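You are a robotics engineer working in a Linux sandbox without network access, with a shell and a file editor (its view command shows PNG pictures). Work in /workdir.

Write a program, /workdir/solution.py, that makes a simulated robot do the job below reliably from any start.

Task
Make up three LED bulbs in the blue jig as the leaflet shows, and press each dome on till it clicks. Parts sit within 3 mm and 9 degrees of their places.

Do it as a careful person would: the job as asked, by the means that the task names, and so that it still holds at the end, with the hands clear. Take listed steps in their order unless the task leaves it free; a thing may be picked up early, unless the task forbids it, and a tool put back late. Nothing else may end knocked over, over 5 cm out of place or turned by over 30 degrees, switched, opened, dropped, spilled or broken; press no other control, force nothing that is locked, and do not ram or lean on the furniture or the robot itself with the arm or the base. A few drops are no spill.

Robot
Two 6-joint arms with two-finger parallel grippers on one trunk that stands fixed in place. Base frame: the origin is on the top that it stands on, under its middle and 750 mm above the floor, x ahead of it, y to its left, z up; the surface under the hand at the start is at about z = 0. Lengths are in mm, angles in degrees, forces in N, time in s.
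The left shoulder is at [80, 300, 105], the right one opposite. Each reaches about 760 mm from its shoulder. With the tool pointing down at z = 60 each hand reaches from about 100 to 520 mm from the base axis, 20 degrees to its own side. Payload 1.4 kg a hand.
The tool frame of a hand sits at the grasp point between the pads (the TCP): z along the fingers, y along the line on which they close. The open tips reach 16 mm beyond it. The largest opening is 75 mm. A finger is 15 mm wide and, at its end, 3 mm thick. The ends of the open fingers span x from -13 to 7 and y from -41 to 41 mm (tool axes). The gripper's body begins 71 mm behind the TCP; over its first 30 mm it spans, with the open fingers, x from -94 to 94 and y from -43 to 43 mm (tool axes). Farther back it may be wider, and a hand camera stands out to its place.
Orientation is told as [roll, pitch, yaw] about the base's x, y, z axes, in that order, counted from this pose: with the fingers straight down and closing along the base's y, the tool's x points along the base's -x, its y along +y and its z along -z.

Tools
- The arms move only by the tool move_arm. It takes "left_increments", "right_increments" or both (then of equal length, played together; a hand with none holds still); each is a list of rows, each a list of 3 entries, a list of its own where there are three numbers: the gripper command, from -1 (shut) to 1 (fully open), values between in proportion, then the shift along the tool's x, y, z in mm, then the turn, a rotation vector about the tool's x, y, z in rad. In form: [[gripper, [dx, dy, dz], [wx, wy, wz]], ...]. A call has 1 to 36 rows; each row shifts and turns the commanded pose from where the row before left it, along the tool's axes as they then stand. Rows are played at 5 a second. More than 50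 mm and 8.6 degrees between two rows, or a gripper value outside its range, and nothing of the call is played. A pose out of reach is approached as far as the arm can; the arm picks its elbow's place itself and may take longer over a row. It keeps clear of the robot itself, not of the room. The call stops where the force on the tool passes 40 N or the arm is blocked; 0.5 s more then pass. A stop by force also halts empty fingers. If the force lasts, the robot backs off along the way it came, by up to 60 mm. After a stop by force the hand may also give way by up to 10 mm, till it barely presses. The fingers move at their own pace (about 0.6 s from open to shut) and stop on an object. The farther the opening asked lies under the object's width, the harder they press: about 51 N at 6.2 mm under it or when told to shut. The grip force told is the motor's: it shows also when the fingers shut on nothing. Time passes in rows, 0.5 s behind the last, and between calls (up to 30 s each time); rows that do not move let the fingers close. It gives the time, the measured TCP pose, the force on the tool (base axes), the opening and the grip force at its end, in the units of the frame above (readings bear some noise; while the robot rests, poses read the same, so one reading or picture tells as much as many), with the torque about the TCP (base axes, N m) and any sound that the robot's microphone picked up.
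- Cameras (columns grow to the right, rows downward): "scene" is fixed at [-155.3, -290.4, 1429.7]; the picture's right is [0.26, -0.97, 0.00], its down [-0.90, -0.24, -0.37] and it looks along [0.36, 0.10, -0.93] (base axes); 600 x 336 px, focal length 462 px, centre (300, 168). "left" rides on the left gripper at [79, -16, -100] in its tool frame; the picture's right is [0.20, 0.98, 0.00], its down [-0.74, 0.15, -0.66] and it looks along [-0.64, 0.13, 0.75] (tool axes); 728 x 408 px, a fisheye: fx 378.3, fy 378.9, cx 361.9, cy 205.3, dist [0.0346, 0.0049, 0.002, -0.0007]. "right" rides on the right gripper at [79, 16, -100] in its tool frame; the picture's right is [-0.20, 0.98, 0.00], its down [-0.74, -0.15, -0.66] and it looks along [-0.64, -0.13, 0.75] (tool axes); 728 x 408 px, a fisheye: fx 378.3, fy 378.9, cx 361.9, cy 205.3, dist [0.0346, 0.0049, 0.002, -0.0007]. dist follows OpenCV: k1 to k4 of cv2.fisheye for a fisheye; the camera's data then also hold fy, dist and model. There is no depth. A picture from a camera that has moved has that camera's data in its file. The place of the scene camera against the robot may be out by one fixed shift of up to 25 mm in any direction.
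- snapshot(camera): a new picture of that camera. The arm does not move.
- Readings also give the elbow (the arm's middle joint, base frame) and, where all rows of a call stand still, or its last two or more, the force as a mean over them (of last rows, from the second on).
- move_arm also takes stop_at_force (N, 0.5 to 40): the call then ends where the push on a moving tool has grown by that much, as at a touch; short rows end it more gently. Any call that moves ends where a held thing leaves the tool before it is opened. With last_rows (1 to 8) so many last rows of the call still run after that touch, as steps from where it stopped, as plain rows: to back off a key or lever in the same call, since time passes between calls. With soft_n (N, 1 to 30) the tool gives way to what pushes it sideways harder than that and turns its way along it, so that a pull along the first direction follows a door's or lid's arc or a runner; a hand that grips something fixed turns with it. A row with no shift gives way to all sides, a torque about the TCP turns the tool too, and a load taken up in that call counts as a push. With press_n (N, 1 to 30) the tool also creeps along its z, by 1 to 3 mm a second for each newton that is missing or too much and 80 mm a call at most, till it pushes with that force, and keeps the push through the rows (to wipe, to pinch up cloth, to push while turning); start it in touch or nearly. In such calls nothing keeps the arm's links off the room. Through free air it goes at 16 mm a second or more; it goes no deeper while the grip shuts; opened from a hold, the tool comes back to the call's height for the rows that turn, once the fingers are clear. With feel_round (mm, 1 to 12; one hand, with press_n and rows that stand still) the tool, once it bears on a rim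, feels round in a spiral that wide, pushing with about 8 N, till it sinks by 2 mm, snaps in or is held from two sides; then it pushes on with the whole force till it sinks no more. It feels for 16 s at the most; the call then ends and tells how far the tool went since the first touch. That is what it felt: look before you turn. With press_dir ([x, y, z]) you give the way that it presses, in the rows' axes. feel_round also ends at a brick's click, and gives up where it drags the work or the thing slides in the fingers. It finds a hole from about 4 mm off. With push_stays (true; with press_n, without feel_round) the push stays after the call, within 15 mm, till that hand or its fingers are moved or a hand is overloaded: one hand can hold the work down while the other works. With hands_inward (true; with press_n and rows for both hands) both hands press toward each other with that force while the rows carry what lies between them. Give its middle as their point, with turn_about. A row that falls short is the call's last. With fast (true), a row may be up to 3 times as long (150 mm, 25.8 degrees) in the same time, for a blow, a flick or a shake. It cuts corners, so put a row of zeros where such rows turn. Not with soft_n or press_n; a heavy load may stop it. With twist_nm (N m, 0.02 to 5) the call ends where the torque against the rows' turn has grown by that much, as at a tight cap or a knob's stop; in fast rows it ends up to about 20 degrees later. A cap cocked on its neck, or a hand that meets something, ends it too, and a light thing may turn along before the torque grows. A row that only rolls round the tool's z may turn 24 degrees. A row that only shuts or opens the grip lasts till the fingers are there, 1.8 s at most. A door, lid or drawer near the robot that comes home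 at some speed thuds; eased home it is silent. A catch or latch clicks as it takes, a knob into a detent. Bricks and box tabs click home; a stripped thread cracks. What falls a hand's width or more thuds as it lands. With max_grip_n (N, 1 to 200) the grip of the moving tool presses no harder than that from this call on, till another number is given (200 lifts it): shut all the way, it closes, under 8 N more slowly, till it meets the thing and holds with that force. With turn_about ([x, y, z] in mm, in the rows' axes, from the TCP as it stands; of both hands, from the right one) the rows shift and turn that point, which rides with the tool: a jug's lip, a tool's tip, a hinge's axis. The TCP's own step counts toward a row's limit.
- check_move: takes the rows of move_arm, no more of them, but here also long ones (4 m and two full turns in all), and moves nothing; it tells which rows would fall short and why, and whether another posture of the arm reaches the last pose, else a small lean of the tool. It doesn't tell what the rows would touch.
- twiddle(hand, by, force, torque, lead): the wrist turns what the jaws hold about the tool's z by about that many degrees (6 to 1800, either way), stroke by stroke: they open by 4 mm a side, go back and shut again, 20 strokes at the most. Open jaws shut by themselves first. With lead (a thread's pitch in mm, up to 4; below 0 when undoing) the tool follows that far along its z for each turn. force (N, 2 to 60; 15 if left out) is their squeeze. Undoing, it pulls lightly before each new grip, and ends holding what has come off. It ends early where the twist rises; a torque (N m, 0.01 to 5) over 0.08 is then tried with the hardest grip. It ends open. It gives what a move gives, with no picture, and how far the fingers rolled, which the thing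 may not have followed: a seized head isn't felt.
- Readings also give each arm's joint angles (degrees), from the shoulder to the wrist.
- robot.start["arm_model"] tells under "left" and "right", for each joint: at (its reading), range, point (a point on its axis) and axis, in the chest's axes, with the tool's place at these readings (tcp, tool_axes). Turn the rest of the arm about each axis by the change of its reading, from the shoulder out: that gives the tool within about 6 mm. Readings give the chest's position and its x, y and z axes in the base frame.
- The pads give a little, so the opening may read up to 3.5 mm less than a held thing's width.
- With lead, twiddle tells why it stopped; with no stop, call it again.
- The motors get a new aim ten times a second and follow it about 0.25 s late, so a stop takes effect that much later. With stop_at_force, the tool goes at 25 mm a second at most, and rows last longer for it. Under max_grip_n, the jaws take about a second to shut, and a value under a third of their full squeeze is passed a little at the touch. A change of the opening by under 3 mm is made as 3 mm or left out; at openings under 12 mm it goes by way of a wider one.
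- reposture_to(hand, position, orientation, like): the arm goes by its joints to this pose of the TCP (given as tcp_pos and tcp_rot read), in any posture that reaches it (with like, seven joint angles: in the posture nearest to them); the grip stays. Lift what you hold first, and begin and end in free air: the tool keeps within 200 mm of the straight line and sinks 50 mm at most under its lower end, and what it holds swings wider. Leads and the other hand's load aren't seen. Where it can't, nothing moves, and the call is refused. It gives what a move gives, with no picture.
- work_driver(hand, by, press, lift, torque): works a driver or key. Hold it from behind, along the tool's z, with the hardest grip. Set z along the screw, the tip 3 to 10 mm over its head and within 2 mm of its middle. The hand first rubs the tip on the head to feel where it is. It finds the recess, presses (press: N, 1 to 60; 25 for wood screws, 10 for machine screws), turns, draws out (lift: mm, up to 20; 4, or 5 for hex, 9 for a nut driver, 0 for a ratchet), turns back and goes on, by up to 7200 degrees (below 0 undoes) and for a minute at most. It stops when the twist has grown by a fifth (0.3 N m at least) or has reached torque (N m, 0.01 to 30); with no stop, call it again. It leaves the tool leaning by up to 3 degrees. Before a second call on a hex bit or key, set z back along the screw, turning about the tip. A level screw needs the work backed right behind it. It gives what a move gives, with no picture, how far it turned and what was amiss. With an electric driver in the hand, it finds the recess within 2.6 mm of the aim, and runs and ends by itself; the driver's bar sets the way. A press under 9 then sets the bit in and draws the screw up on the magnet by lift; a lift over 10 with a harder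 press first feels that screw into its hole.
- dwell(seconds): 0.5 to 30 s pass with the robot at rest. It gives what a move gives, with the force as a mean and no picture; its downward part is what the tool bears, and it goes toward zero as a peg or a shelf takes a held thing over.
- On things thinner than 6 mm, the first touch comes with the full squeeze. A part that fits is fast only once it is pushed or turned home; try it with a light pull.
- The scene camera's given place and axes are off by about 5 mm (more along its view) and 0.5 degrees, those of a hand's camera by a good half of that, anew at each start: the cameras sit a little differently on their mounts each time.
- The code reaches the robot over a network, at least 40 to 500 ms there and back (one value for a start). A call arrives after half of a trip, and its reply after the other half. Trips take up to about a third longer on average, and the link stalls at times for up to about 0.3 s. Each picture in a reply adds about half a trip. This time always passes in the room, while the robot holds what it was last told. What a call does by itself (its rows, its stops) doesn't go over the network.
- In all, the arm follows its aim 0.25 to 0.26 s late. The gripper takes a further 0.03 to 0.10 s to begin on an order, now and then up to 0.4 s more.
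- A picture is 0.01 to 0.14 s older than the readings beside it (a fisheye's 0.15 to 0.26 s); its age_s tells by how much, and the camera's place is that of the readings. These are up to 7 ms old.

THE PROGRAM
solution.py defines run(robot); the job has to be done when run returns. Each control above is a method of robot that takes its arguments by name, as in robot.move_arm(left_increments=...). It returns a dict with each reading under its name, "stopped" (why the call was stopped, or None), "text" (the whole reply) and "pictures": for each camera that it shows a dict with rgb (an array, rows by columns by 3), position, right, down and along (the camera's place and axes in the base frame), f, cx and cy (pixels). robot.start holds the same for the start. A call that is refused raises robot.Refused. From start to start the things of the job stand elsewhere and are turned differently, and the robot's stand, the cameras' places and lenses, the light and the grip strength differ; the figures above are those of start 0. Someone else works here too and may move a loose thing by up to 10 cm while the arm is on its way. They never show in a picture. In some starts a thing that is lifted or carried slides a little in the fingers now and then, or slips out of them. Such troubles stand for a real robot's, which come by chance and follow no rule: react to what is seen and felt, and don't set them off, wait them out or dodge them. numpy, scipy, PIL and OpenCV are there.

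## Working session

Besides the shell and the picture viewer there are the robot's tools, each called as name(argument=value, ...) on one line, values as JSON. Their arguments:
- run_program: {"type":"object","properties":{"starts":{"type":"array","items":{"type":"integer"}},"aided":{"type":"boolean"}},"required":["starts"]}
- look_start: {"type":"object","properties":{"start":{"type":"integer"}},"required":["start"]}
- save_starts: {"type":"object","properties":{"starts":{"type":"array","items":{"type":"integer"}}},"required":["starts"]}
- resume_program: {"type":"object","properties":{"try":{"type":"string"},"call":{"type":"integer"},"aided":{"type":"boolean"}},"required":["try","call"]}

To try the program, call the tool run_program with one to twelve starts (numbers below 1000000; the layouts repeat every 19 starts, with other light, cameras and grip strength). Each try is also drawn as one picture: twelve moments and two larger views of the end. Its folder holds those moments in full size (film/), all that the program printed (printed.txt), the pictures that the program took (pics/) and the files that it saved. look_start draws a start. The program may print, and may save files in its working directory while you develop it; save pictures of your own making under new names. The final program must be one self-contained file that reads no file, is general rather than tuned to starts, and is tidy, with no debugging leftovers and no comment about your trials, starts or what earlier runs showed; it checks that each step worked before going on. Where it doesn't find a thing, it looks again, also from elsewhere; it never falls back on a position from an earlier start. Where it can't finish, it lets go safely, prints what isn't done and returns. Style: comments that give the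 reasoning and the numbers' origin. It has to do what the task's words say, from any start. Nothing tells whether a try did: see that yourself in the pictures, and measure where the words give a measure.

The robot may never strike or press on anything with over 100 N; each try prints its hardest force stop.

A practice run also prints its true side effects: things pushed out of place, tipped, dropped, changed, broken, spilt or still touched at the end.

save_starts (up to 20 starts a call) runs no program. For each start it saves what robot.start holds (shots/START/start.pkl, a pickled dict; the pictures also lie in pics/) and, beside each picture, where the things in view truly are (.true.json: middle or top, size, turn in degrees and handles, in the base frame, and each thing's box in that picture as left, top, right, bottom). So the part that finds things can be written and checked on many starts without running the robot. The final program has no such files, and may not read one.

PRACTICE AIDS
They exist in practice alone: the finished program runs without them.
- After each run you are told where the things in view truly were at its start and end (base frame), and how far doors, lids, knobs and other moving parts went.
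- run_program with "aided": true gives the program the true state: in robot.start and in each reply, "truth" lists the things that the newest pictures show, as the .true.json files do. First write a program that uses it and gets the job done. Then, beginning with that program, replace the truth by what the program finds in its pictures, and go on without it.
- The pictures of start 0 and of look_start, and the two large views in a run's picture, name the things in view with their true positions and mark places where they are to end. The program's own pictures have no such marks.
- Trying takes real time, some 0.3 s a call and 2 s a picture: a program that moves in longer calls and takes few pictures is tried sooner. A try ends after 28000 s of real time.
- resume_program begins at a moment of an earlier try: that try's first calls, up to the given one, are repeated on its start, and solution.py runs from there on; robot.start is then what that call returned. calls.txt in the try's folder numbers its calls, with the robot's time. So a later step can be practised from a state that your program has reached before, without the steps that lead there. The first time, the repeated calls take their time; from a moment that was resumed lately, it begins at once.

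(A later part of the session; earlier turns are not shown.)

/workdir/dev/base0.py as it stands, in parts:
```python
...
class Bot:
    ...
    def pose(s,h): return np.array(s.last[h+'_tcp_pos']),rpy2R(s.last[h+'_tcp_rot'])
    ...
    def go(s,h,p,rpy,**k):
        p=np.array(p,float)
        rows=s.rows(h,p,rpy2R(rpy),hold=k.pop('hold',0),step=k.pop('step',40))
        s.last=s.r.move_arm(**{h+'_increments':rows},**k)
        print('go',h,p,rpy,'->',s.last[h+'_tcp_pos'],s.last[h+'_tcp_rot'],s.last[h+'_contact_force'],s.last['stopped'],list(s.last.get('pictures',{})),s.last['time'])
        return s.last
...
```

run_program(starts=[0], aided=true)

```text
start 0: the program ran to its end; ended at 17 s after 23 calls; force stops 0; side effects: none; picture: runs/003_start0/film.png
truly, at the start (base frame, mm): bulb housing middle [219.0, 10.0, 45.0], turned -36.0 degrees; green driver board middle [485.0, 31.0, 26.0], turned -47.0 degrees; yellow-dotted lamp plate middle [304.0, -400.0, 26.0], turned -90.0 degrees; bulb housing middle [484.0, 147.0, 45.0], turned 123.0 degrees; green driver board middle [244.0, -104.0, 26.0], turned -107.0 degrees; yellow-dotted lamp plate middle [304.0, -475.0, 26.0], turned -90.0 degrees; bulb housing middle [405.0, 246.0, 45.0], turned 159.0 degrees; green driver board middle [229.0, 237.0, 26.0], turned 66.0 degrees; yellow-dotted lamp plate middle [304.0, -550.0, 26.0], turned -90.0 degrees; opal dome middle [430.0, -220.0, 35.0], turned -148.0 degrees; opal dome middle [436.0, -542.0, 35.0], turned 166.0 degrees; opal dome middle [366.0, -629.0, 35.0], turned 64.0 degrees; bulb job board middle [359.0, -190.0, 19.0], turned -90.0 degrees; blue bulb jig middle [314.0, -190.0, 35.0], turned -90.0 degrees; bulb leaflet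 middle [626.0, -209.0, 133.0], turned -90.0 degrees
truly, at the end (base frame, mm): bulb housing middle [219.0, 10.0, 45.0], turned -36.0 degrees; green driver board middle [485.0, 31.0, 26.0], turned -47.0 degrees; bulb housing middle [484.0, 147.0, 45.0], turned 123.0 degrees; green driver board middle [244.0, -104.0, 26.0], turned -107.0 degrees; yellow-dotted lamp plate middle [304.0, -475.0, 26.0], turned -90.0 degrees; bulb housing middle [405.0, 246.0, 45.0], turned 159.0 degrees; green driver board middle [229.0, 237.0, 26.0], turned 66.0 degrees; yellow-dotted lamp plate middle [304.0, -550.0, 26.0], turned -90.0 degrees; opal dome middle [430.0, -220.0, 35.0], turned -148.0 degrees; opal dome middle [436.0, -542.0, 35.0], turned 166.0 degrees; opal dome middle [366.0, -629.0, 35.0], turned 64.0 degrees; bulb leaflet middle [626.0, -209.0, 133.0], turned -90.0 degrees; bulb job board middle [359.0, -190.0, 19.0], turned -90.0 degrees; blue bulb jig middle [314.0, -190.0, 35.0], turned -90.0 degrees
 with the tool turned by [15.0, 0.0, 0.0] degrees about the base axes)', 'right hand would fall short': 'row 1 (row 1: joint 4 at its end (1 is at the shoulder); short by 31.0 mm and 0.0 degrees; no clear posture reaches the last pose from here; it does with the tool turned by [15.0, 0.0, 0.0] degrees about the base axes)', 'truth': [{'name': 'bulb housing', 'centre': [219.0, 10.0, 45.0], 'size': [56.0, 56.0, 66.0], 'yaw': -36.0, 'tilt': 0, 'foot_top_z': [12.0, 78.0]}, {'name': 'green driver board', 'centre': [485.0, 31.0, 26.0], 'size': [31.0, 31.0, 27.0], 'yaw': -47.0, 'tilt': 0, 'foot_top_z': [12.0, 39.0]}, {'name': 'yellow-dotted lamp plate', 'centre': [304.0, -400.0, 26.0], 'size': [44.0, 42.0, 12.0], 'yaw': -90.0, 'tilt': 0, 'foot_top_z': [20.0, 32.0]}, {'name':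 'bulb housing', 'centre': [484.0, 147.0, 45.0], 'size': [56.0, 56.0, 66.0], 'yaw': 123.0, 'tilt': 0, 'foot_top_z': [12.0, 78.0]}, {'name': 'green driver board', 'centre': [244.0, -104.0, 26.0], 'size': [31.0, 31.0, 27.0], 'yaw': -107.0, 'tilt': 0, 'foot_top_z': [12.0, 39.0]}, {'name': 'yellow-dotted lamp plate', 'centre': [304.0, -475.0, 26.0], 'size': [44.0, 42.0, 12.0], 'yaw': -90.0, 'tilt': 0, 'foot_top_z': [20.0, 32.0]}, {'name': 'bulb housing', 'centre': [405.0, 246.0, 45.0], 'size': [56.0, 56.0, 66.0], 'yaw': 159.0, 'tilt': 0, 'foot_top_z': [12.0, 78.0]}, {'name': 'green driver board', 'centre': [229.0, 237.0, 26.0], 'size': [31.0, 31.0, 27.0], 'yaw': 66.0, 'tilt': 0, 'foot_top_z': [12.0, 39.0]}, {'name': 'yellow-dotted lamp plate', 'centre': [304.0, -550.0, 26.0], 'size': [44.0, 42.0, 12.0], 'yaw': -90.0, 'tilt': 0, 'foot_top_z': [20.0, 32.0]}, {'name': 'opal dome', 'centre': [430.0, -220.0, 35.0], 'size': [57.0, 57.0, 45.0], 'yaw': -148.0, 'tilt': 0, 'foot_top_z': [12.0, 57.0]}, {'name': 'opal dome', 'centre': [436.0, -542.0, 35.0], 'size': [57.0, 57.0, 45.0], 'yaw': 166.0, 'tilt': 0, 'foot_top_z': [12.0, 57.0]}, {'name': 'opal dome', 'centre': [366.0, -629.0, 35.0], 'size': [57.0, 57.0, 45.0], 'yaw': 64.0, 'tilt': 0, 'foot_top_z': [12.0, 57.0]}, {'name': 'bulb leaflet', 'centre': [626.0, -209.0, 133.0], 'size': [420.0, 193.0, 265.0], 'yaw': -90.0, 'tilt': 0, 'foot_top_z': [0.0, 265.0]}, {'name': 'bulb job board', 'centre': [359.0, -190.0, 19.0], 'size': [880.0, 310.0, 37.0], 'yaw': -90.0, 'tilt': 0, 'foot_top_z': [0.0, 37.0]}, {'name': 'blue bulb jig', 'centre': [314.0, -190.0, 35.0], 'size': [280.0, 75.0, 46.0], 'yaw': -90.0, 'tilt': 0, 'foot_top_z': [12.0, 58.0]}], 'pictures': {}}
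```

```bash
cd /workdir; ls -R runs/003_start0; cut -c1-700 runs/003_start0/printed.txt; cat runs/003_start0/calls.txt | cut -c1-200
```

```text
runs/003_start0:
calls.txt
film
film.png
log.pkl
pics
printed.txt
solution.py

runs/003_start0/film:
00_0s.png
01_0s.png
02_6s.png
03_6s.png
04_6s.png
05_6s.png
06_13s.png
07_13s.png
08_13s.png
09_13s.png
10_17s.png
11_17s.png

runs/003_start0/pics:
000_left.json
000_left.png
000_right.json
000_right.png
000_scene.json
000_scene.png
002_right.json
002_right.png
004_right.json
004_right.png
006_right.json
006_right.png
009_right.json
009_right.png
011_right.json
011_right.png
013_right.json
013_right.png
015_right.json
015_right.png
018_right.json
018_right.png
020_left.json
020_left.png
022_left.json
022_left.png
024_left.json
024_left.png
['Refused', 'start']
go right [ 380. -250.  250.] [0, 0, 0] -> [408.3, -283.5, 147.5] [0.7, -2.9, 0.4] [2.0, -0.5, -1.7] None [] 1.1
time: 1.1
left_tcp_pos: [395.4, 295.0, 107.7]
left_tcp_rot: [-0.4, 1.2, 0.1]
left_contact_force: [-1.4, -0.2, 0.1]
left_torque: [0.01, 0.0, -0.03]
left_finger_gap: 75.1
left_finger_force: 0.0
left_joint angles: [0.6, 25.2, 0.0, 77.9, 78.1, 89.6, 0.6]
left_elbow: [192.1, 299.1, 343.9]
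right_tcp_pos: [408.3, -283.5, 147.5]
right_tcp_rot: [0.7, -2.9, 0.4]
right_contact_force: [2.0, -0.5, -1.7]
right_torque: [0.01, -0.39, 0.06]
right_finger_gap: 75.1
right_finger_force: 0.1
right_joint angles: [2.2, 25.2, 0.0, 68.1, 83.8, 89.4, 1.8]
right_elbow: [192.1, -295.0, 344.0]
right hand out of reach, approached as far as the arm can: row 2 (row 2: joint 4 at its end (1 is at the shoulder); short by 35.0 mm and 0.0 degrees)
right joints allow a turn about the tool's z of: [120.0, -120.0]
chest position: [-0.1, 0.1, 104.9]
chest axes: [[1.0, 0.0, 0.0], [0.0, 1.0, 0.0], [0.0, 0.0, 1.0]]
dict_keys(['stopped', 'text', 'time', 'left_tcp_pos', 'left_tcp_rot', 'left_contact_force', 'left_torque', 'left_finger_gap', 'left_finger_force', 'left_joint angles', 'left_elbow', 'right_tcp_pos', 'right_tcp_rot', 'right_contact_force', 'right_torque', 'right_finger_gap', 'right_finger_force', 'right_joint angles', 'right_elbow', 'right hand out of reach, approached as far as the arm can', "right joints allow a turn about the tool's z of", 'chest position', 'chest axes', 'truth', 'pictures'])
taken
dict_keys(['stopped', 'text', 'taken', 'truth', 'pictures'])
[{'name': 'bulb housing', 'centre': [219.0, 10.0, 45.0], 'size': [56.0, 56.0, 66.0], 'yaw': -36.0, 'tilt': 0, 'foot_top_z': [12.0, 78.0]}, {'name': 'green driver board', 'centre': [485.0, 31.0, 26.0], 'size': [31.0, 31.0, 27.0], 'yaw': -47.0, 'tilt': 0, 'foot_top_z': [12.0, 39.0]}, {'name': 'yellow-dotted lamp plate', 'centre': [304.0, -400.0, 26.0], 'size': [44.0, 42.0, 12.0], 'yaw': -90.0, 'tilt': 0, 'foot_top_z': [20.0, 32.0]}, {'name': 'bulb housing', 'centre': [484.0, 147.0, 45.0], 'size': [56.0, 56.0, 66.0], 'yaw': 123.0, 'tilt': 0, 'foot_top_z': [12.0, 78.0]}, {'name': 'green driver board', 'centre': [244.0, -104.0, 26.0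], 'size': [31.0, 31.0, 27.0], 'yaw': -107.0, 'tilt': 0, 'foot_to
go right [ 430. -220.  200.] [0, -35, 0] -> [418.3, -221.0, 203.3] [-0.2, -30.9, 0.0] [0.9, 0.4, 1.5] None [] 2.8
go right [ 430. -120.  250.] [0, -35, 0] -> [427.0, -119.2, 253.3] [0.5, -36.2, 0.0] [-5.7, -5.6, -7.4] None [] 4.1
go right [ 430. -300.  250.] [0, -35, 0] -> [431.2, -301.0, 247.7] [-0.5, -34.2, -0.4] [1.7, 0.8, 2.3] None [] 6.0
go right [ 380. -190.  140.] [0, 0, 0] -> [379.3, -192.4, 141.9] [-0.5, -1.1, 0.2] [-0.1, -0.6, -1.0] None [] 7.7
go right [ 314. -190.  100.] [0, 0, 0] -> [315.9, -190.0, 100.1] [-0.2, 0.6, 0.2] [6.5, 1.6, 1.6] None [] 8.8
go right [ 304. -400.   60.] [0, 0, 0] -> [301.8, -394.3, 60.7] [1.2, -0.4, -0.4] [2.0, 0.2, 1.1] None [] 10.7
go right [ 436. -542.  100.] [0, 0, 0] -> [447.2, -537.2, 93.6] [-3.8, -7.0, 0.2] [-13.0, 7.6, -6.6] None [] 12.6
go left [405. 246. 130.] [0, 0, 0] -> [403.3, 247.1, 131.3] [-0.4, -0.3, -0.1] [-6.5, 1.4, -2.5] None [] 13.7
go left [229. 237. 130.] [0, 0, 0] -> [234.0, 234.2, 129.2] [-0.3, 0.0, -0.3] [3.7, -0.1, 2.8] None [] 15.4
go left [229. 237.  60.] [0, 0, 0] -> [225.7, 237.9, 62.9] [0.2, 0.1, 0.3] [0.5, -1.4, 1.9] None [] 16.6
{'stopped': None, 'text': 'right hand would fall short: row 1 (row 1: joint 4 at its end (1 is at the shoulder); short by 31.0 mm and 0.0 degrees; no clear posture reaches the last pose from here; it does with the tool turned by [15.0, 0.0, 0.0] degrees about the base axes)', 'right hand would fall short': 'row 1 (row 1: joint 4 at its end (1 is at the shoulder); short by 31.0 mm and 0.0 degrees; no clear posture reaches the last pose from here; it does with the tool turned by [15.0, 0.0, 0.0] degrees about the base axes)', 'truth': [{'name': 'bulb housing', 'centre': [219.0, 10.0, 45.0], 'size': [56.0, 56.0, 66.0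], 'yaw': -36.0, 'tilt': 0, 'foot_top_z': [12.0, 78.0]}, {'name': 'green driver
1 1.1 s move_arm
2 1.2 s snapshot
3 2.8 s move_arm
4 2.9 s snapshot
5 4.1 s move_arm
6 4.3 s snapshot
7 6.0 s move_arm
8 6.0 s snapshot
9 7.7 s move_arm
10 7.8 s snapshot
11 8.8 s move_arm
12 8.9 s snapshot
13 10.7 s move_arm
14 10.8 s snapshot
15 12.6 s move_arm
16 12.7 s snapshot
17 13.7 s move_arm
18 13.8 s snapshot
19 15.4 s move_arm
20 15.5 s snapshot
21 16.6 s move_arm
22 16.6 s snapshot
23 16.8 s check_move
```

View /workdir/runs/003_start0/film.png

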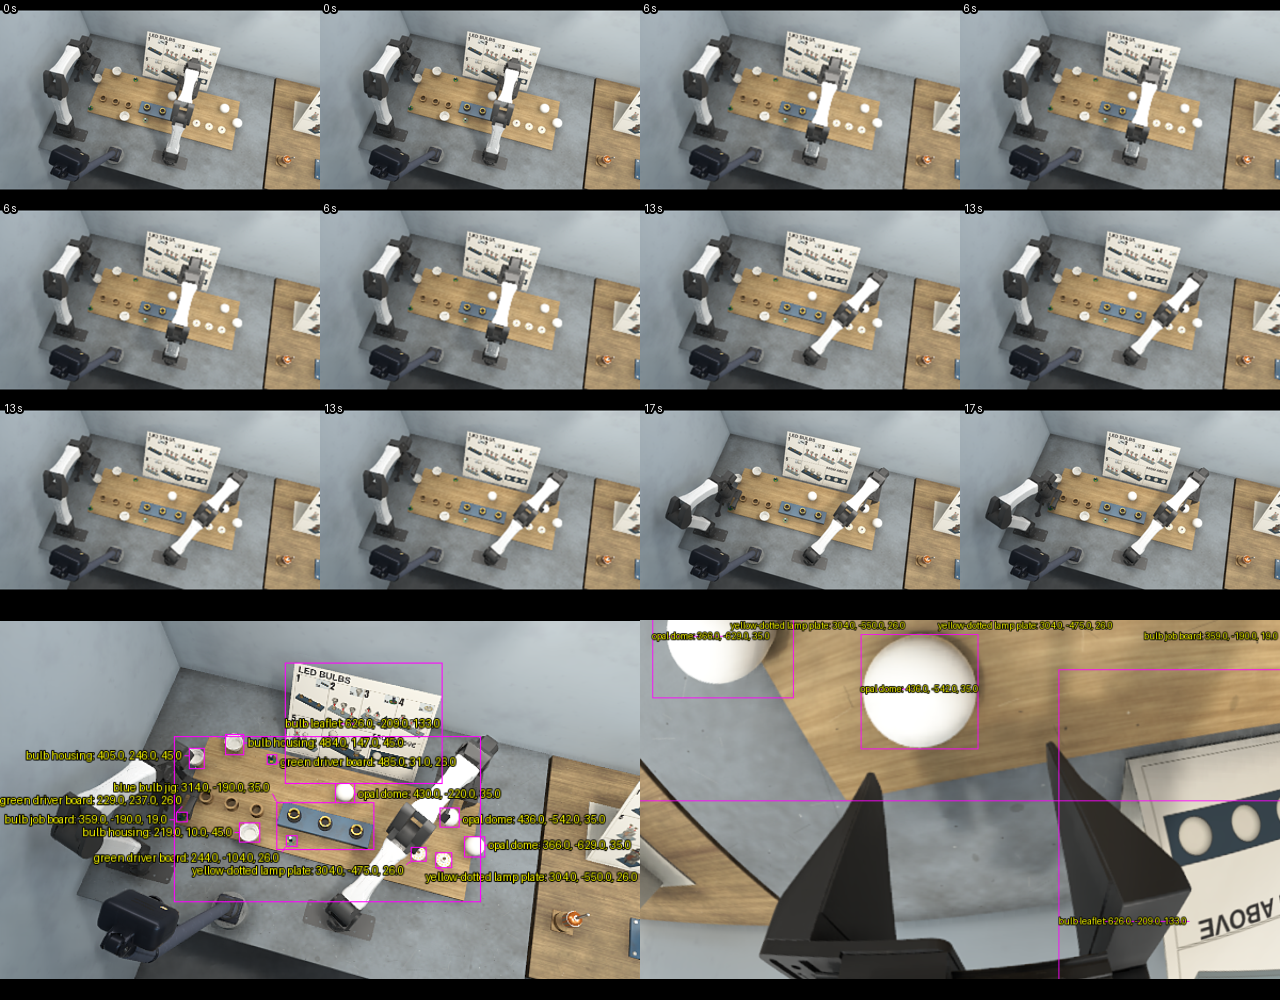

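```bash
cd /workdir; cat > dev/mont.py <<'EOF'
import sys,cv2,numpy as np,os
# mont.py out cols scale rot files...
out,cols,scale,rot=sys.argv[1],int(sys.argv[2]),float(sys.argv[3]),int(sys.argv[4])
ims=[]
for f in sys.argv[5:]:
    im=cv2.imread(f)
    if rot: im=cv2.rotate(im,cv2.ROTATE_180)
    im=cv2.resize(im,None,fx=scale,fy=scale,interpolation=cv2.INTER_CUBIC if scale>1 else cv2.INTER_AREA)
    cv2.putText(im,os.path.basename(f)[:-4],(5,18),0,0.55,(0,0,255),2); ims.append(im)
H=max(i.shape[0] for i in ims);W=max(i.shape[1] for i in ims)
ims=[cv2.copyMakeBorder(i,0,H-i.shape[0],0,W-i.shape[1],0) for i in ims]
while len(ims)%cols: ims.append(ims[0]*0)
cv2.imwrite(out,np.vstack([np.hstack(ims[i:i+cols]) for i in range(0,len(ims),cols)]))
EOF
P=runs/003_start0/pics; python3 dev/mont.py v/a.png 1 2.4 1 $P/006_right.png $P/009_right.png;  python3 dev/mont.py v/b.png 2 1.3 1 $P/011_right.png $P/013_right.png $P/015_right.png $P/020_left.png $P/022_left.png $P/024_left.png
```

```text
(no output)
```

View /workdir/v/a.png

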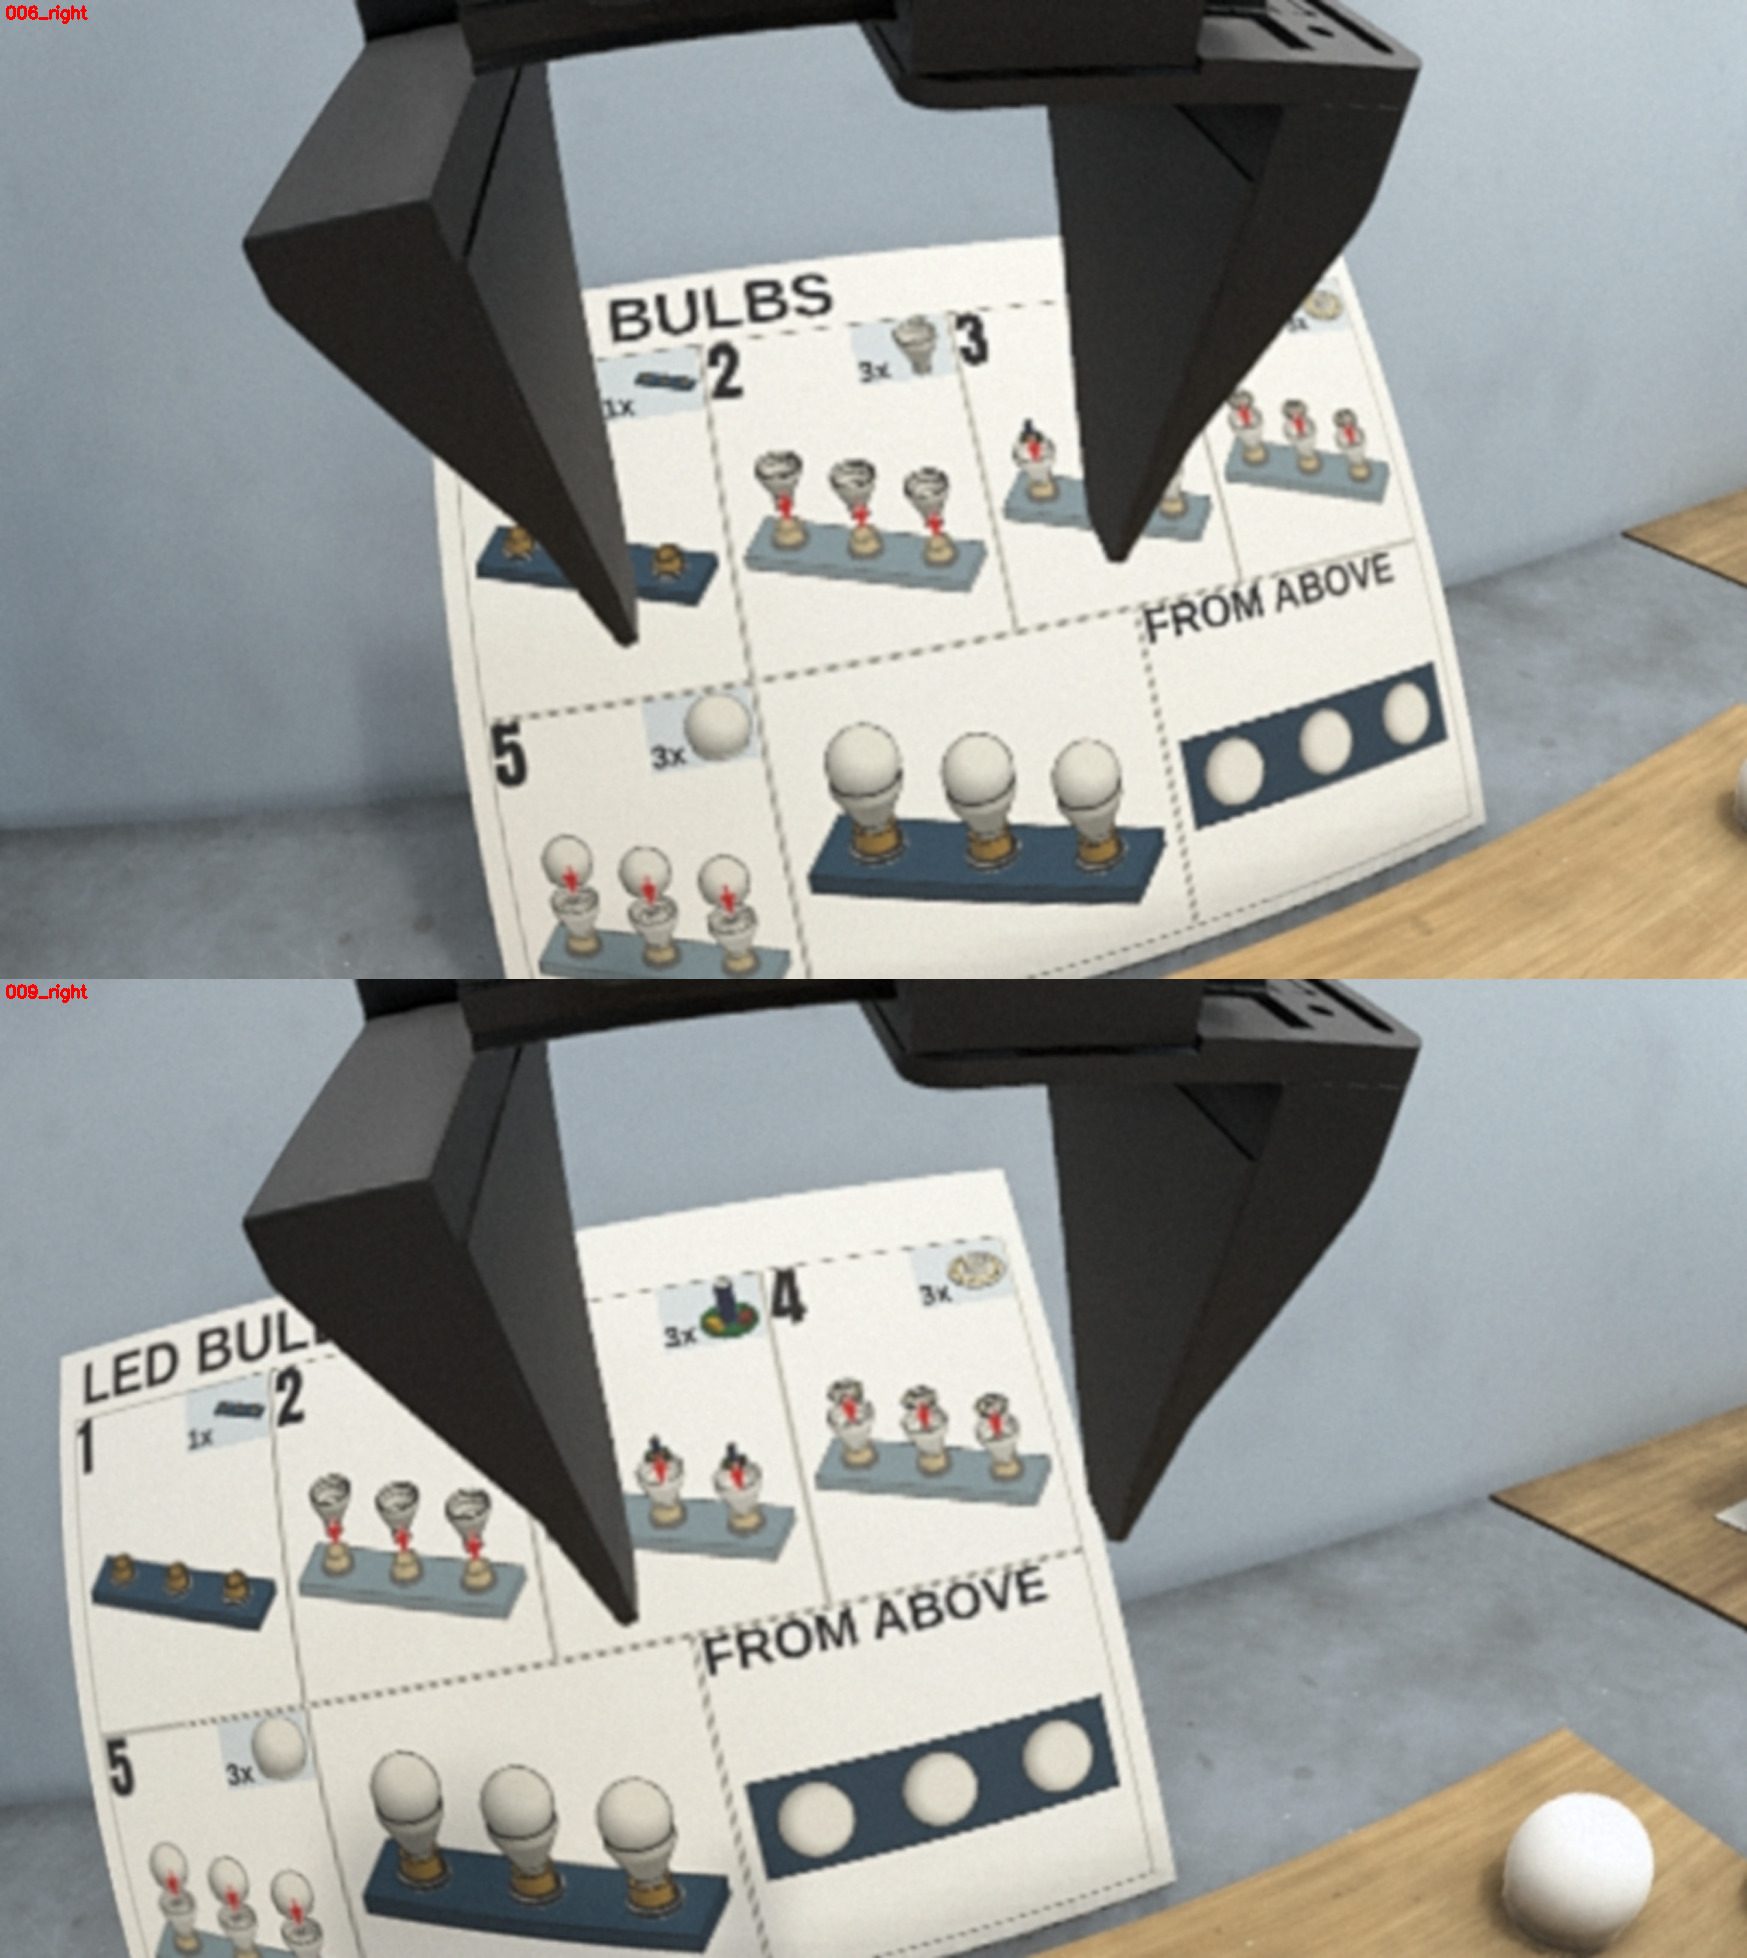

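View /workdir/v/b.png

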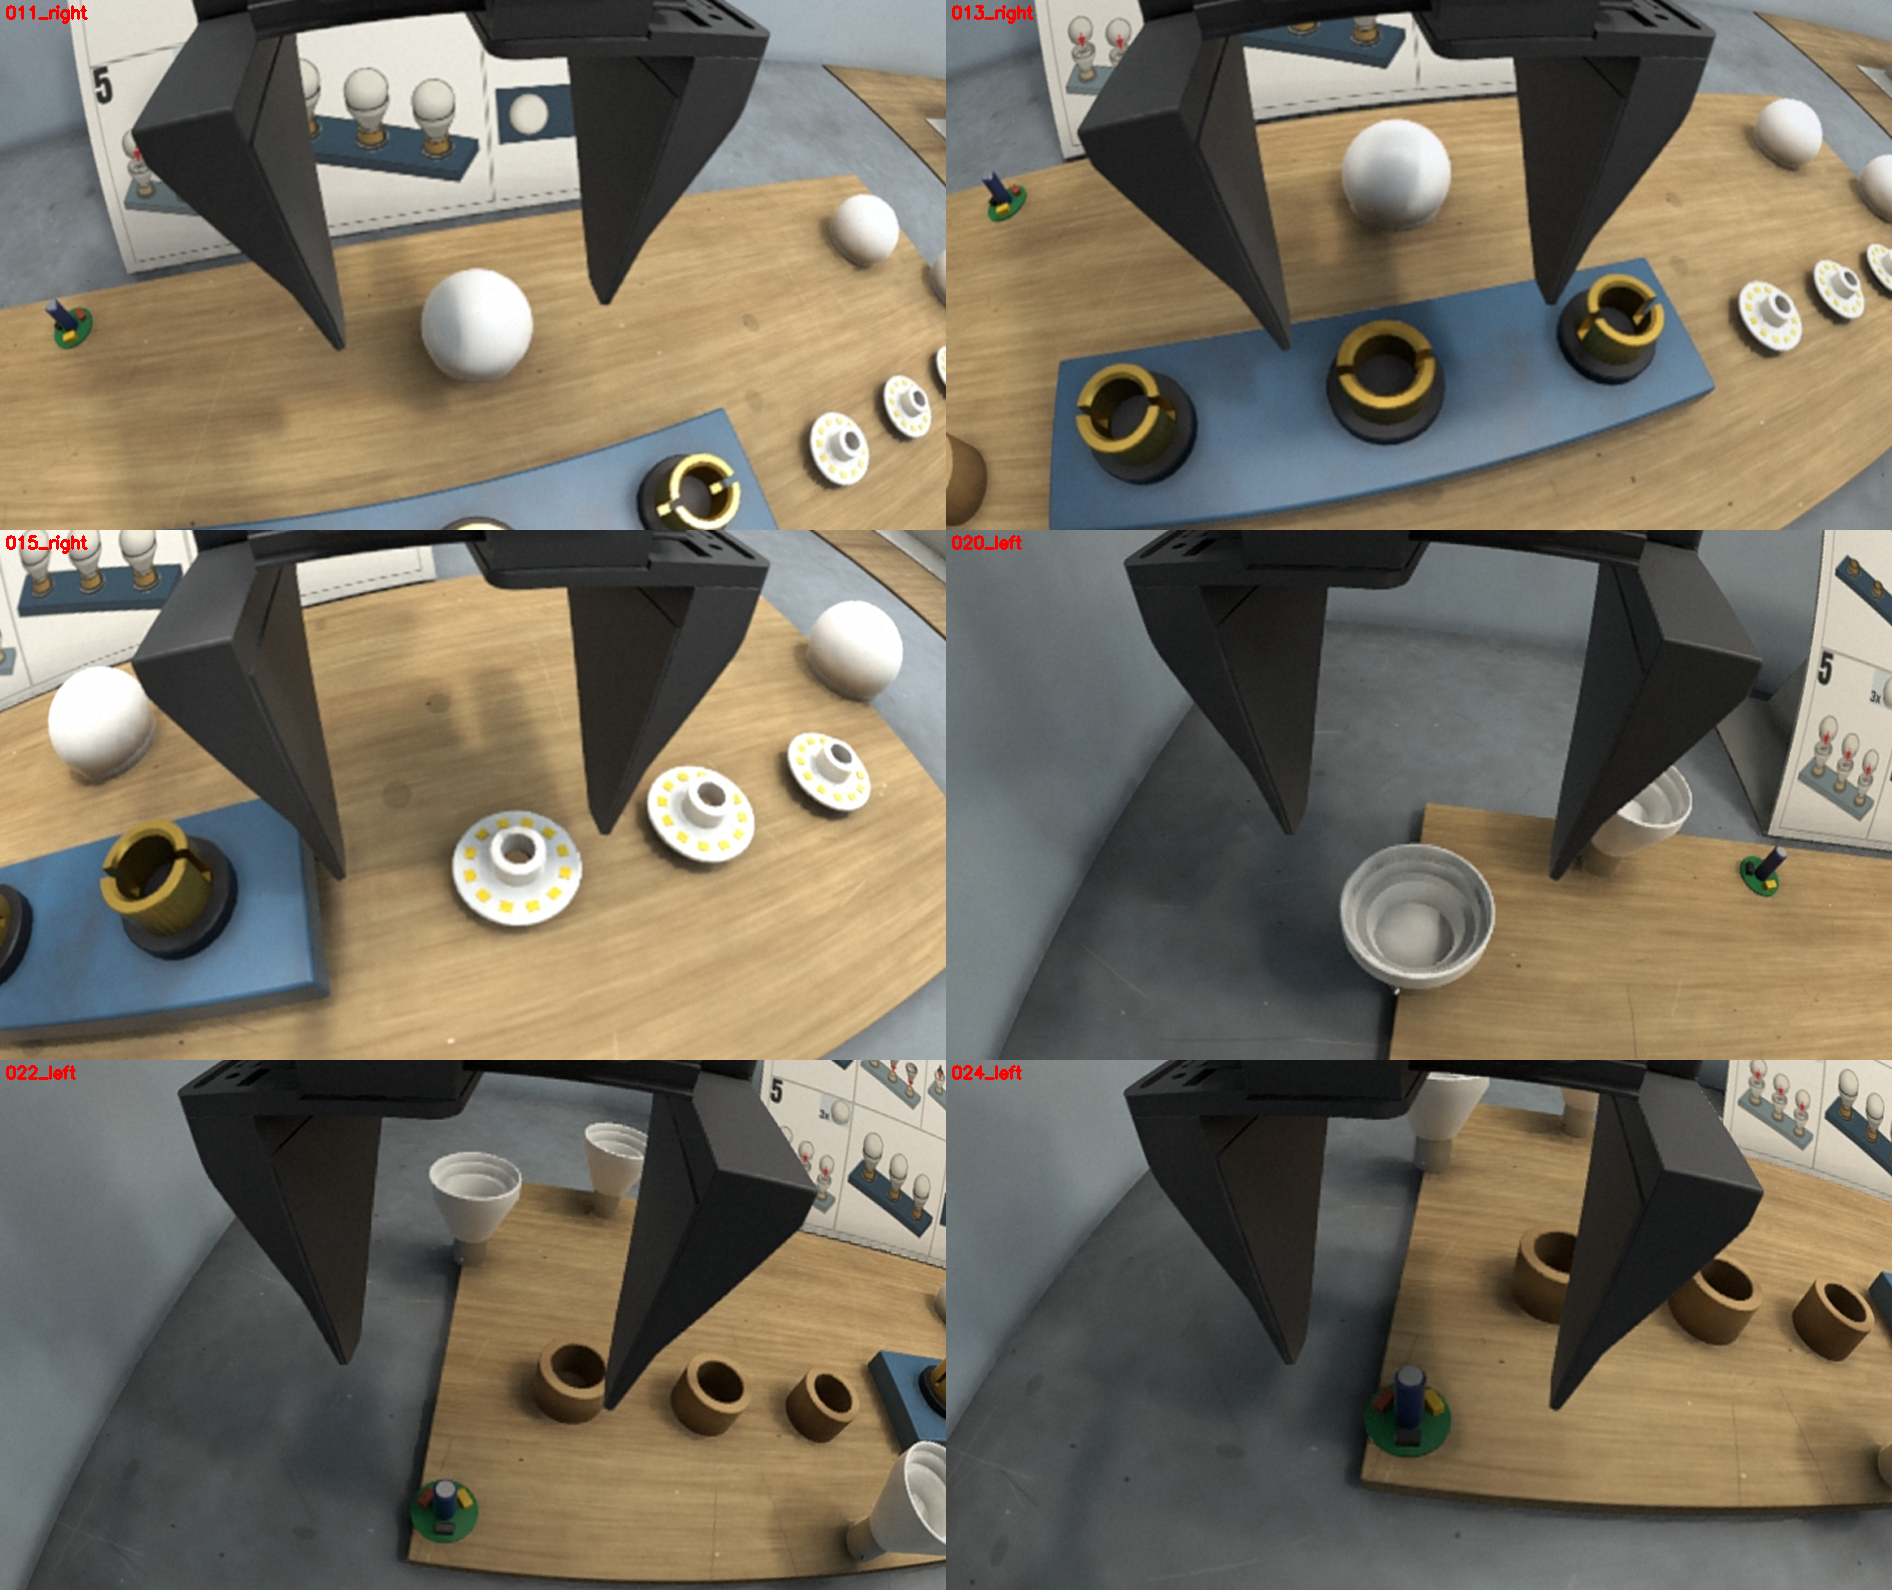

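```bash
cd /workdir; cat > dev/kin0.py <<'EOF'
import numpy as np,pickle
from scipy.spatial.transform import Rotation as Rot
np.set_printoptions(precision=3,suppress=True,linewidth=160)
for s in (0,4,7):
  st=pickle.load(open(f'shots/{s}/start.pkl','rb'))
  for h in('left','right'):
    m=st['arm_model'][h]
    P=np.array(m['point']);A=np.array(m['axis']);q=np.radians(m['at'])
    T=np.array(m['tcp']);R=np.array(m['tool_axes']).T
    idx=[0,1,3,4,5,6]
    P=P[idx];A=A[idx];q=q[idx]
    for i in range(6):
        r=Rot.from_rotvec(-q[i]*A[i]/np.linalg.norm(A[i])).as_matrix()
        P[i+1:]=(P[i+1:]-P[i])@r.T+P[i];A[i+1:]=A[i+1:]@r.T;T=r@(T-P[i])+P[i];R=r@R
    print(s,h,st['chest position'],st['chest axes'],m['range']);print(np.hstack([P,A]));print(T,R.ravel())
EOF
python3 dev/kin0.py | head -60; python3 -c "
import importlib
for m in ['torch','sklearn','matplotlib','numba','mujoco','skimage','jax']:
    try: importlib.import_module(m); print(m,'yes')
    except Exception as e: print(m,'no')"; which gcc g++
```

```text
0 left [-0.1, 0.1, 104.9] [[1.0, 0.0, 0.0], [0.0, 1.0, 0.0], [0.0, 0.0, 1.0]] [[-148.0, 173.0], [-88.0, 118.0], [0.0, 0.0], [2.0, 175.0], [-88.0, 88.0], [2.0, 178.0], [-118.0, 118.0]]
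[[ 60.    300.    -40.9     0.      0.     -1.   ]
 [ 80.001 299.982  -0.     -0.      1.      0.   ]
 [ 79.994 299.992 264.071  -0.      1.     -0.   ]
 [ 19.982 299.957 509.057  -0.      1.     -0.   ]
 [-19.464 299.996 583.054  -1.     -0.     -0.   ]
 [ 20.015 264.673 583.053  -0.      1.      0.   ]]
[ 64.013 133.631 583.073] [ 1. -0.  0. -0.  0. -1.  0.  1. -0.]
0 right [-0.1, 0.1, 104.9] [[1.0, 0.0, 0.0], [0.0, 1.0, 0.0], [0.0, 0.0, 1.0]] [[-148.0, 173.0], [-88.0, 118.0], [0.0, 0.0], [2.0, 175.0], [-88.0, 88.0], [2.0, 178.0], [-118.0, 118.0]]
[[  60.    -300.     -40.9      0.       0.       1.   ]
 [  80.001 -299.995    0.       0.       1.       0.   ]
 [  79.961 -299.994  264.046    0.       1.       0.   ]
 [  20.019 -299.93   509.121    0.       1.       0.   ]
 [ -19.472 -300.002  583.104    1.      -0.      -0.   ]
 [  20.049 -264.674  583.1      0.       1.      -0.   ]]
[  64.033 -133.684  583.054] [ 1. -0.  0. -0.  0.  1. -0. -1. -0.]
4 left [-0.2, -0.0, 105.1] [[1.0, 0.0, 0.0], [0.0, 1.0, 0.0], [0.0, 0.0, 1.0]] [[-148.0, 173.0], [-88.0, 118.0], [0.0, 0.0], [2.0, 175.0], [-88.0, 88.0], [2.0, 178.0], [-118.0, 118.0]]
[[ 60.    300.    -40.9     0.      0.     -1.   ]
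 [ 80.001 299.968  -0.      0.      1.      0.   ]
 [ 79.991 300.023 264.037   0.      1.      0.   ]
 [ 20.036 299.936 509.103   0.      1.      0.   ]
 [-19.441 299.957 583.085  -1.      0.     -0.   ]
 [ 20.116 264.721 583.153  -0.      1.      0.   ]]
[ 64.101 133.679 583.094] [ 1. -0.  0. -0. -0. -1.  0.  1. -0.]
4 right [-0.2, -0.0, 105.1] [[1.0, 0.0, 0.0], [0.0, 1.0, 0.0], [0.0, 0.0, 1.0]] [[-148.0, 173.0], [-88.0, 118.0], [0.0, 0.0], [2.0, 175.0], [-88.0, 88.0], [2.0, 178.0], [-118.0, 118.0]]
[[  60.    -300.     -40.9      0.       0.       1.   ]
 [  79.961 -299.961    0.      -0.       1.       0.   ]
 [  80.024 -299.971  264.073   -0.       1.       0.   ]
 [  20.023 -300.001  509.048   -0.       1.       0.   ]
 [ -19.431 -299.983  583.056    1.       0.       0.   ]
 [  20.042 -264.695  583.08    -0.       1.       0.   ]]
[  64.02  -133.721  583.062] [ 1.  0. -0. -0. -0.  1.  0. -1.  0.]
7 left [-0.1, 0.0, 105.0] [[1.0, 0.0, 0.0], [0.0, 1.0, 0.0], [0.0, 0.0, 1.0]] [[-148.0, 173.0], [-88.0, 118.0], [0.0, 0.0], [2.0, 175.0], [-88.0, 88.0], [2.0, 178.0], [-118.0, 118.0]]
[[ 60.    300.    -40.9     0.      0.     -1.   ]
 [ 80.001 299.971   0.     -0.      1.      0.   ]
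 [ 79.973 299.931 264.055  -0.      1.      0.   ]
 [ 19.994 299.97  509.066  -0.      1.      0.   ]
 [-19.479 299.993 583.101  -1.     -0.      0.   ]
 [ 20.017 264.705 583.098  -0.      1.     -0.   ]]
[ 63.954 133.718 583.098] [ 1.  0.  0.  0.  0. -1. -0.  1.  0.]
7 right [-0.1, 0.0, 105.0] [[1.0, 0.0, 0.0], [0.0, 1.0, 0.0], [0.0, 0.0, 1.0]] [[-148.0, 173.0], [-88.0, 118.0], [0.0, 0.0], [2.0, 175.0], [-88.0, 88.0], [2.0, 178.0], [-118.0, 118.0]]
[[  60.    -300.     -40.9      0.       0.       1.   ]
 [  80.014 -299.922    0.      -0.       1.       0.   ]
 [  79.989 -300.031  264.015   -0.       1.      -0.   ]
 [  19.96  -299.993  509.003   -0.       1.       0.   ]
 [ -19.553 -299.977  582.976    1.       0.       0.   ]
 [  19.96  -264.648  583.036   -0.       1.       0.   ]]
[  63.877 -133.648  582.999] [ 1.  0. -0.  0.  0.  1.  0. -1.  0.]
torch no
sklearn no
matplotlib no
numba no
mujoco yes
skimage no
jax nowhich: no gcc in (/usr/local/sbin:/usr/local/bin:/usr/sbin:/usr/bin:/sbin:/bin)
which: no g++ in (/usr/local/sbin:/usr/local/bin:/usr/sbin:/usr/bin:/sbin:/bin)
```

```bash
cd /workdir; cat > dev/kin.py <<'EOF'
import numpy as np
from scipy.spatial.transform import Rotation as Rot
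DOWN=np.diag([-1.,1.,-1.])
def rpy2R(r): return Rot.from_euler('xyz',r,degrees=True).as_matrix()@DOWN
def R2rpy(R): return Rot.from_matrix(R@DOWN.T).as_euler('xyz',degrees=True)
def rv(v): return Rot.from_rotvec(v).as_matrix()
LIM=np.array([[-148,173],[-88,118],[2,175],[-88,88],[2,178],[-118,118]],float)
def chain(h):
    s=1 if h=='right' else -1
    y=-300*s
    P=np.array([[60,y,105],[80,y,105],[80,y,369],[20,y,614],[20,y,688],[20,y,688]],float)
    A=np.array([[0,0,s],[0,1,0],[0,1,0],[0,1,0],[s,0,0],[0,1,0]],float)
    T=np.array([64,y+166.3*s,688.]);R=np.array([[1,0,0],[0,0,s],[0,-s,0.]])
    return P,A,T,R
def fk(h,q,full=False):
    P,A,T,R=chain(h);q=np.radians(q)
    for i in range(6):
        r=rv(q[i]*A[i]);P[i+1:]=(P[i+1:]-P[i])@r.T+P[i];A[i+1:]=A[i+1:]@r.T;T=r@(T-P[i])+P[i];R=r@R
    return (T,R,P,A) if full else (T,R)
def ik(h,p,R):
    s=1 if h=='right' else -1
    W=p-166.3*R[:,2]-44*R[:,0]-np.array([60,-300*s,105])
    az=np.arctan2(W[1],W[0]);e=np.array([np.cos(az),np.sin(az),0]);n=np.array([-e[1],e[0],0]);z=R[:,2]
    ph=np.arctan2(z@e,z[2])%(2*np.pi)      # pitch of the wrist link from straight up
    q5=np.arccos(np.clip(s*(z@n),-1,1))
    r=W@e-20-74*np.sin(ph);hh=W[2]-74*np.cos(ph)
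    L1,L2=264,np.hypot(60,245);d2=r*r+hh*hh
    c=(d2-L1*L1-L2*L2)/(2*L1*L2)
    if abs(c)>1: return None
    b=np.arccos(c);q2=np.arctan2(r,hh)-np.arctan2(L2*np.sin(b),L1+L2*c);q3=b+np.arctan2(60,245)
    q4=ph-q2-q3
    a5=np.cos(ph)*e-np.sin(ph)*np.array([0,0,1.])
    q6=s*np.arctan2(np.cross(a5,R[:,0])@z,a5@R[:,0])
    return np.degrees([s*az,q2,q3,q4,q5,q6])
def margin(q): return -99 if q is None else np.min(np.minimum(q-LIM[:,0],LIM[:,1]-q))
if __name__=='__main__':
    import pickle
    np.set_printoptions(precision=2,suppress=True,linewidth=200)
    for _,r,l in pickle.load(open('runs/003_start0/log.pkl','rb'))[::2]:
        for h in('left','right'):
            q=np.array(l[h+'_joint angles'])[[0,1,3,4,5,6]];T,R=fk(h,q)
            print(h,T-l[h+'_tcp_pos'],R2rpy(R)-l[h+'_tcp_rot'],ik(h,np.array(l[h+'_tcp_pos']),rpy2R(l[h+'_tcp_rot']))-q)
    for pitch in(0,-10,-20,-30,-45):
        print('pitch',pitch)
        for z in (25,70,100,130,160,200,250):
            ok=[r for r in range(60,800,5) if margin(ik('right',np.array([60+r,-300,z]),rpy2R([0,pitch,0])))>2]
            print('  z',z,(min(ok),max(ok)) if ok else None,end='')
        print()
EOF
python3 dev/kin.py
```

```text
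left [ 0.17 -0.14 -0.24] [ 0.01  0.   -0.1 ] [-0.04 -0.05  0.01  0.03 -0.01  0.06]
right [ 0.01  0.01 -0.02] [-0.01  0.02 -0.  ] [-0.   -0.02  0.03 -0.02 -0.01 -0.01]
left [ 0.18  0.05 -0.24] [0.01 0.   0.  ] [ 0.   -0.05  0.01  0.03 -0.01  0.  ]
right [ 0.02 -0.09 -0.44] [-0.01  0.05 -0.03] [ 0.01 -0.   -0.09  0.03 -0.   -0.03]
left [ 0.18  0.15 -0.24] [0.01 0.   0.  ] [ 0.02 -0.05  0.01  0.03 -0.01  0.02]
right [-0.24  0.12 -0.08] [-0.01  0.01 -0.  ] [-0.03  0.04 -0.08  0.03 -0.01 -0.03]
left [ 0.17 -0.04 -0.24] [0.01 0.   0.  ] [-0.01 -0.05  0.01  0.03 -0.01 -0.01]
right [-0.15 -0.06  0.08] [-0.06  0.02 -0.  ] [-0.01  0.03 -0.02 -0.01 -0.06 -0.02]
left [ 0.09 -0.2  -0.35] [ 0.06  0.04 -0.1 ] [-0.06 -0.07  0.02  0.   -0.06  0.04]
right [0.14 0.17 0.31] [-0.07  0.05  0.06] [-0.06 -0.04  0.14 -0.1  -0.08  0.01]
left [-0.02 -0.26  0.03] [-0.05  0.06 -0.1 ] [-0.04 -0.06  0.05 -0.03  0.06  0.06]
right [-0.09 -0.43  0.36] [-0.07 -0.03 -0.03] [ 0.04  0.01  0.06 -0.01 -0.04  0.01]
pitch 0
  z 25 (60, 460)  z 70 (60, 430)  z 100 (60, 405)  z 130 (85, 365)  z 160 (150, 300)  z 200 None  z 250 None
pitch -10
  z 25 (60, 505)  z 70 (60, 485)  z 100 (60, 470)  z 130 (70, 445)  z 160 (105, 410)  z 200 (185, 325)  z 250 None
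pitch -20
  z 25 (60, 550)  z 70 (60, 530)  z 100 (60, 520)  z 130 (60, 500)  z 160 (80, 480)  z 200 (125, 435)  z 250 (240, 320)
pitch -30
  z 25 (60, 595)  z 70 (60, 575)  z 100 (60, 565)  z 130 (60, 550)  z 160 (65, 530)  z 200 (90, 500)  z 250 (145, 450)
pitch -45
  z 25 (130, 660)  z 70 (100, 645)  z 100 (90, 635)  z 130 (90, 620)  z 160 (90, 605)  z 200 (90, 580)  z 250 (90, 540)
```

```bash
cd /workdir; cat dev/base0.py > solution.py; cat >> solution.py <<'EOF'
def run(robot):
    np.set_printoptions(precision=2,suppress=True,linewidth=200)
    b=Bot(robot);h='right'
    b.go(h,[380,-330,130],[0,-25,0])
    def step(d,hold=0,n=1,w=(0,0,0),**k):
        p0,R0=b.pose(h);t0=b.last['time']
        rows=[[1,list(map(float,R0.T@np.array(d,float)/n)),list(map(float,R0.T@np.radians(w)/n))]]*n+[[1,[0,0,0],[0,0,0]]]*hold
        b.last=robot.move_arm(right_increments=rows,**k);p,R=b.pose(h)
        print(d,w,hold,n,'moved',p-p0,np.degrees(Rot.from_matrix(R@R0.T).as_rotvec()),'at',p,b.last[h+'_tcp_rot'],'F',b.last[h+'_contact_force'],'dt %.1f'%(b.last['time']-t0),b.last['stopped'])
    for i in range(3): step([0,0,0])
    step([0,0,0],hold=10)
    for ax in range(3):
        for s in (1,1,1,1,1,-1,-1,-1,-1,-1,3,3,-3,-3,10,-10,30,-30):
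            d=[0,0,0];d[ax]=s;step(d)
        step([0,0,0],hold=5)
    for s in (1,1,1,-1,-1,-1,5,-5): step([0,0,0],w=(0,s,0))
    for s in (1,1,1,-1,-1,-1,5,-5): step([0,0,0],w=(0,0,s))
    step([0,-150,0],n=4);step([0,0,0]);step([0,0,0],hold=5)
    step([0,150,0],n=4,hold=3);step([0,0,0]);step([0,0,0],hold=5)
    print(robot.dwell(seconds=1)['text'])
EOF
```

```text
(no output)
```

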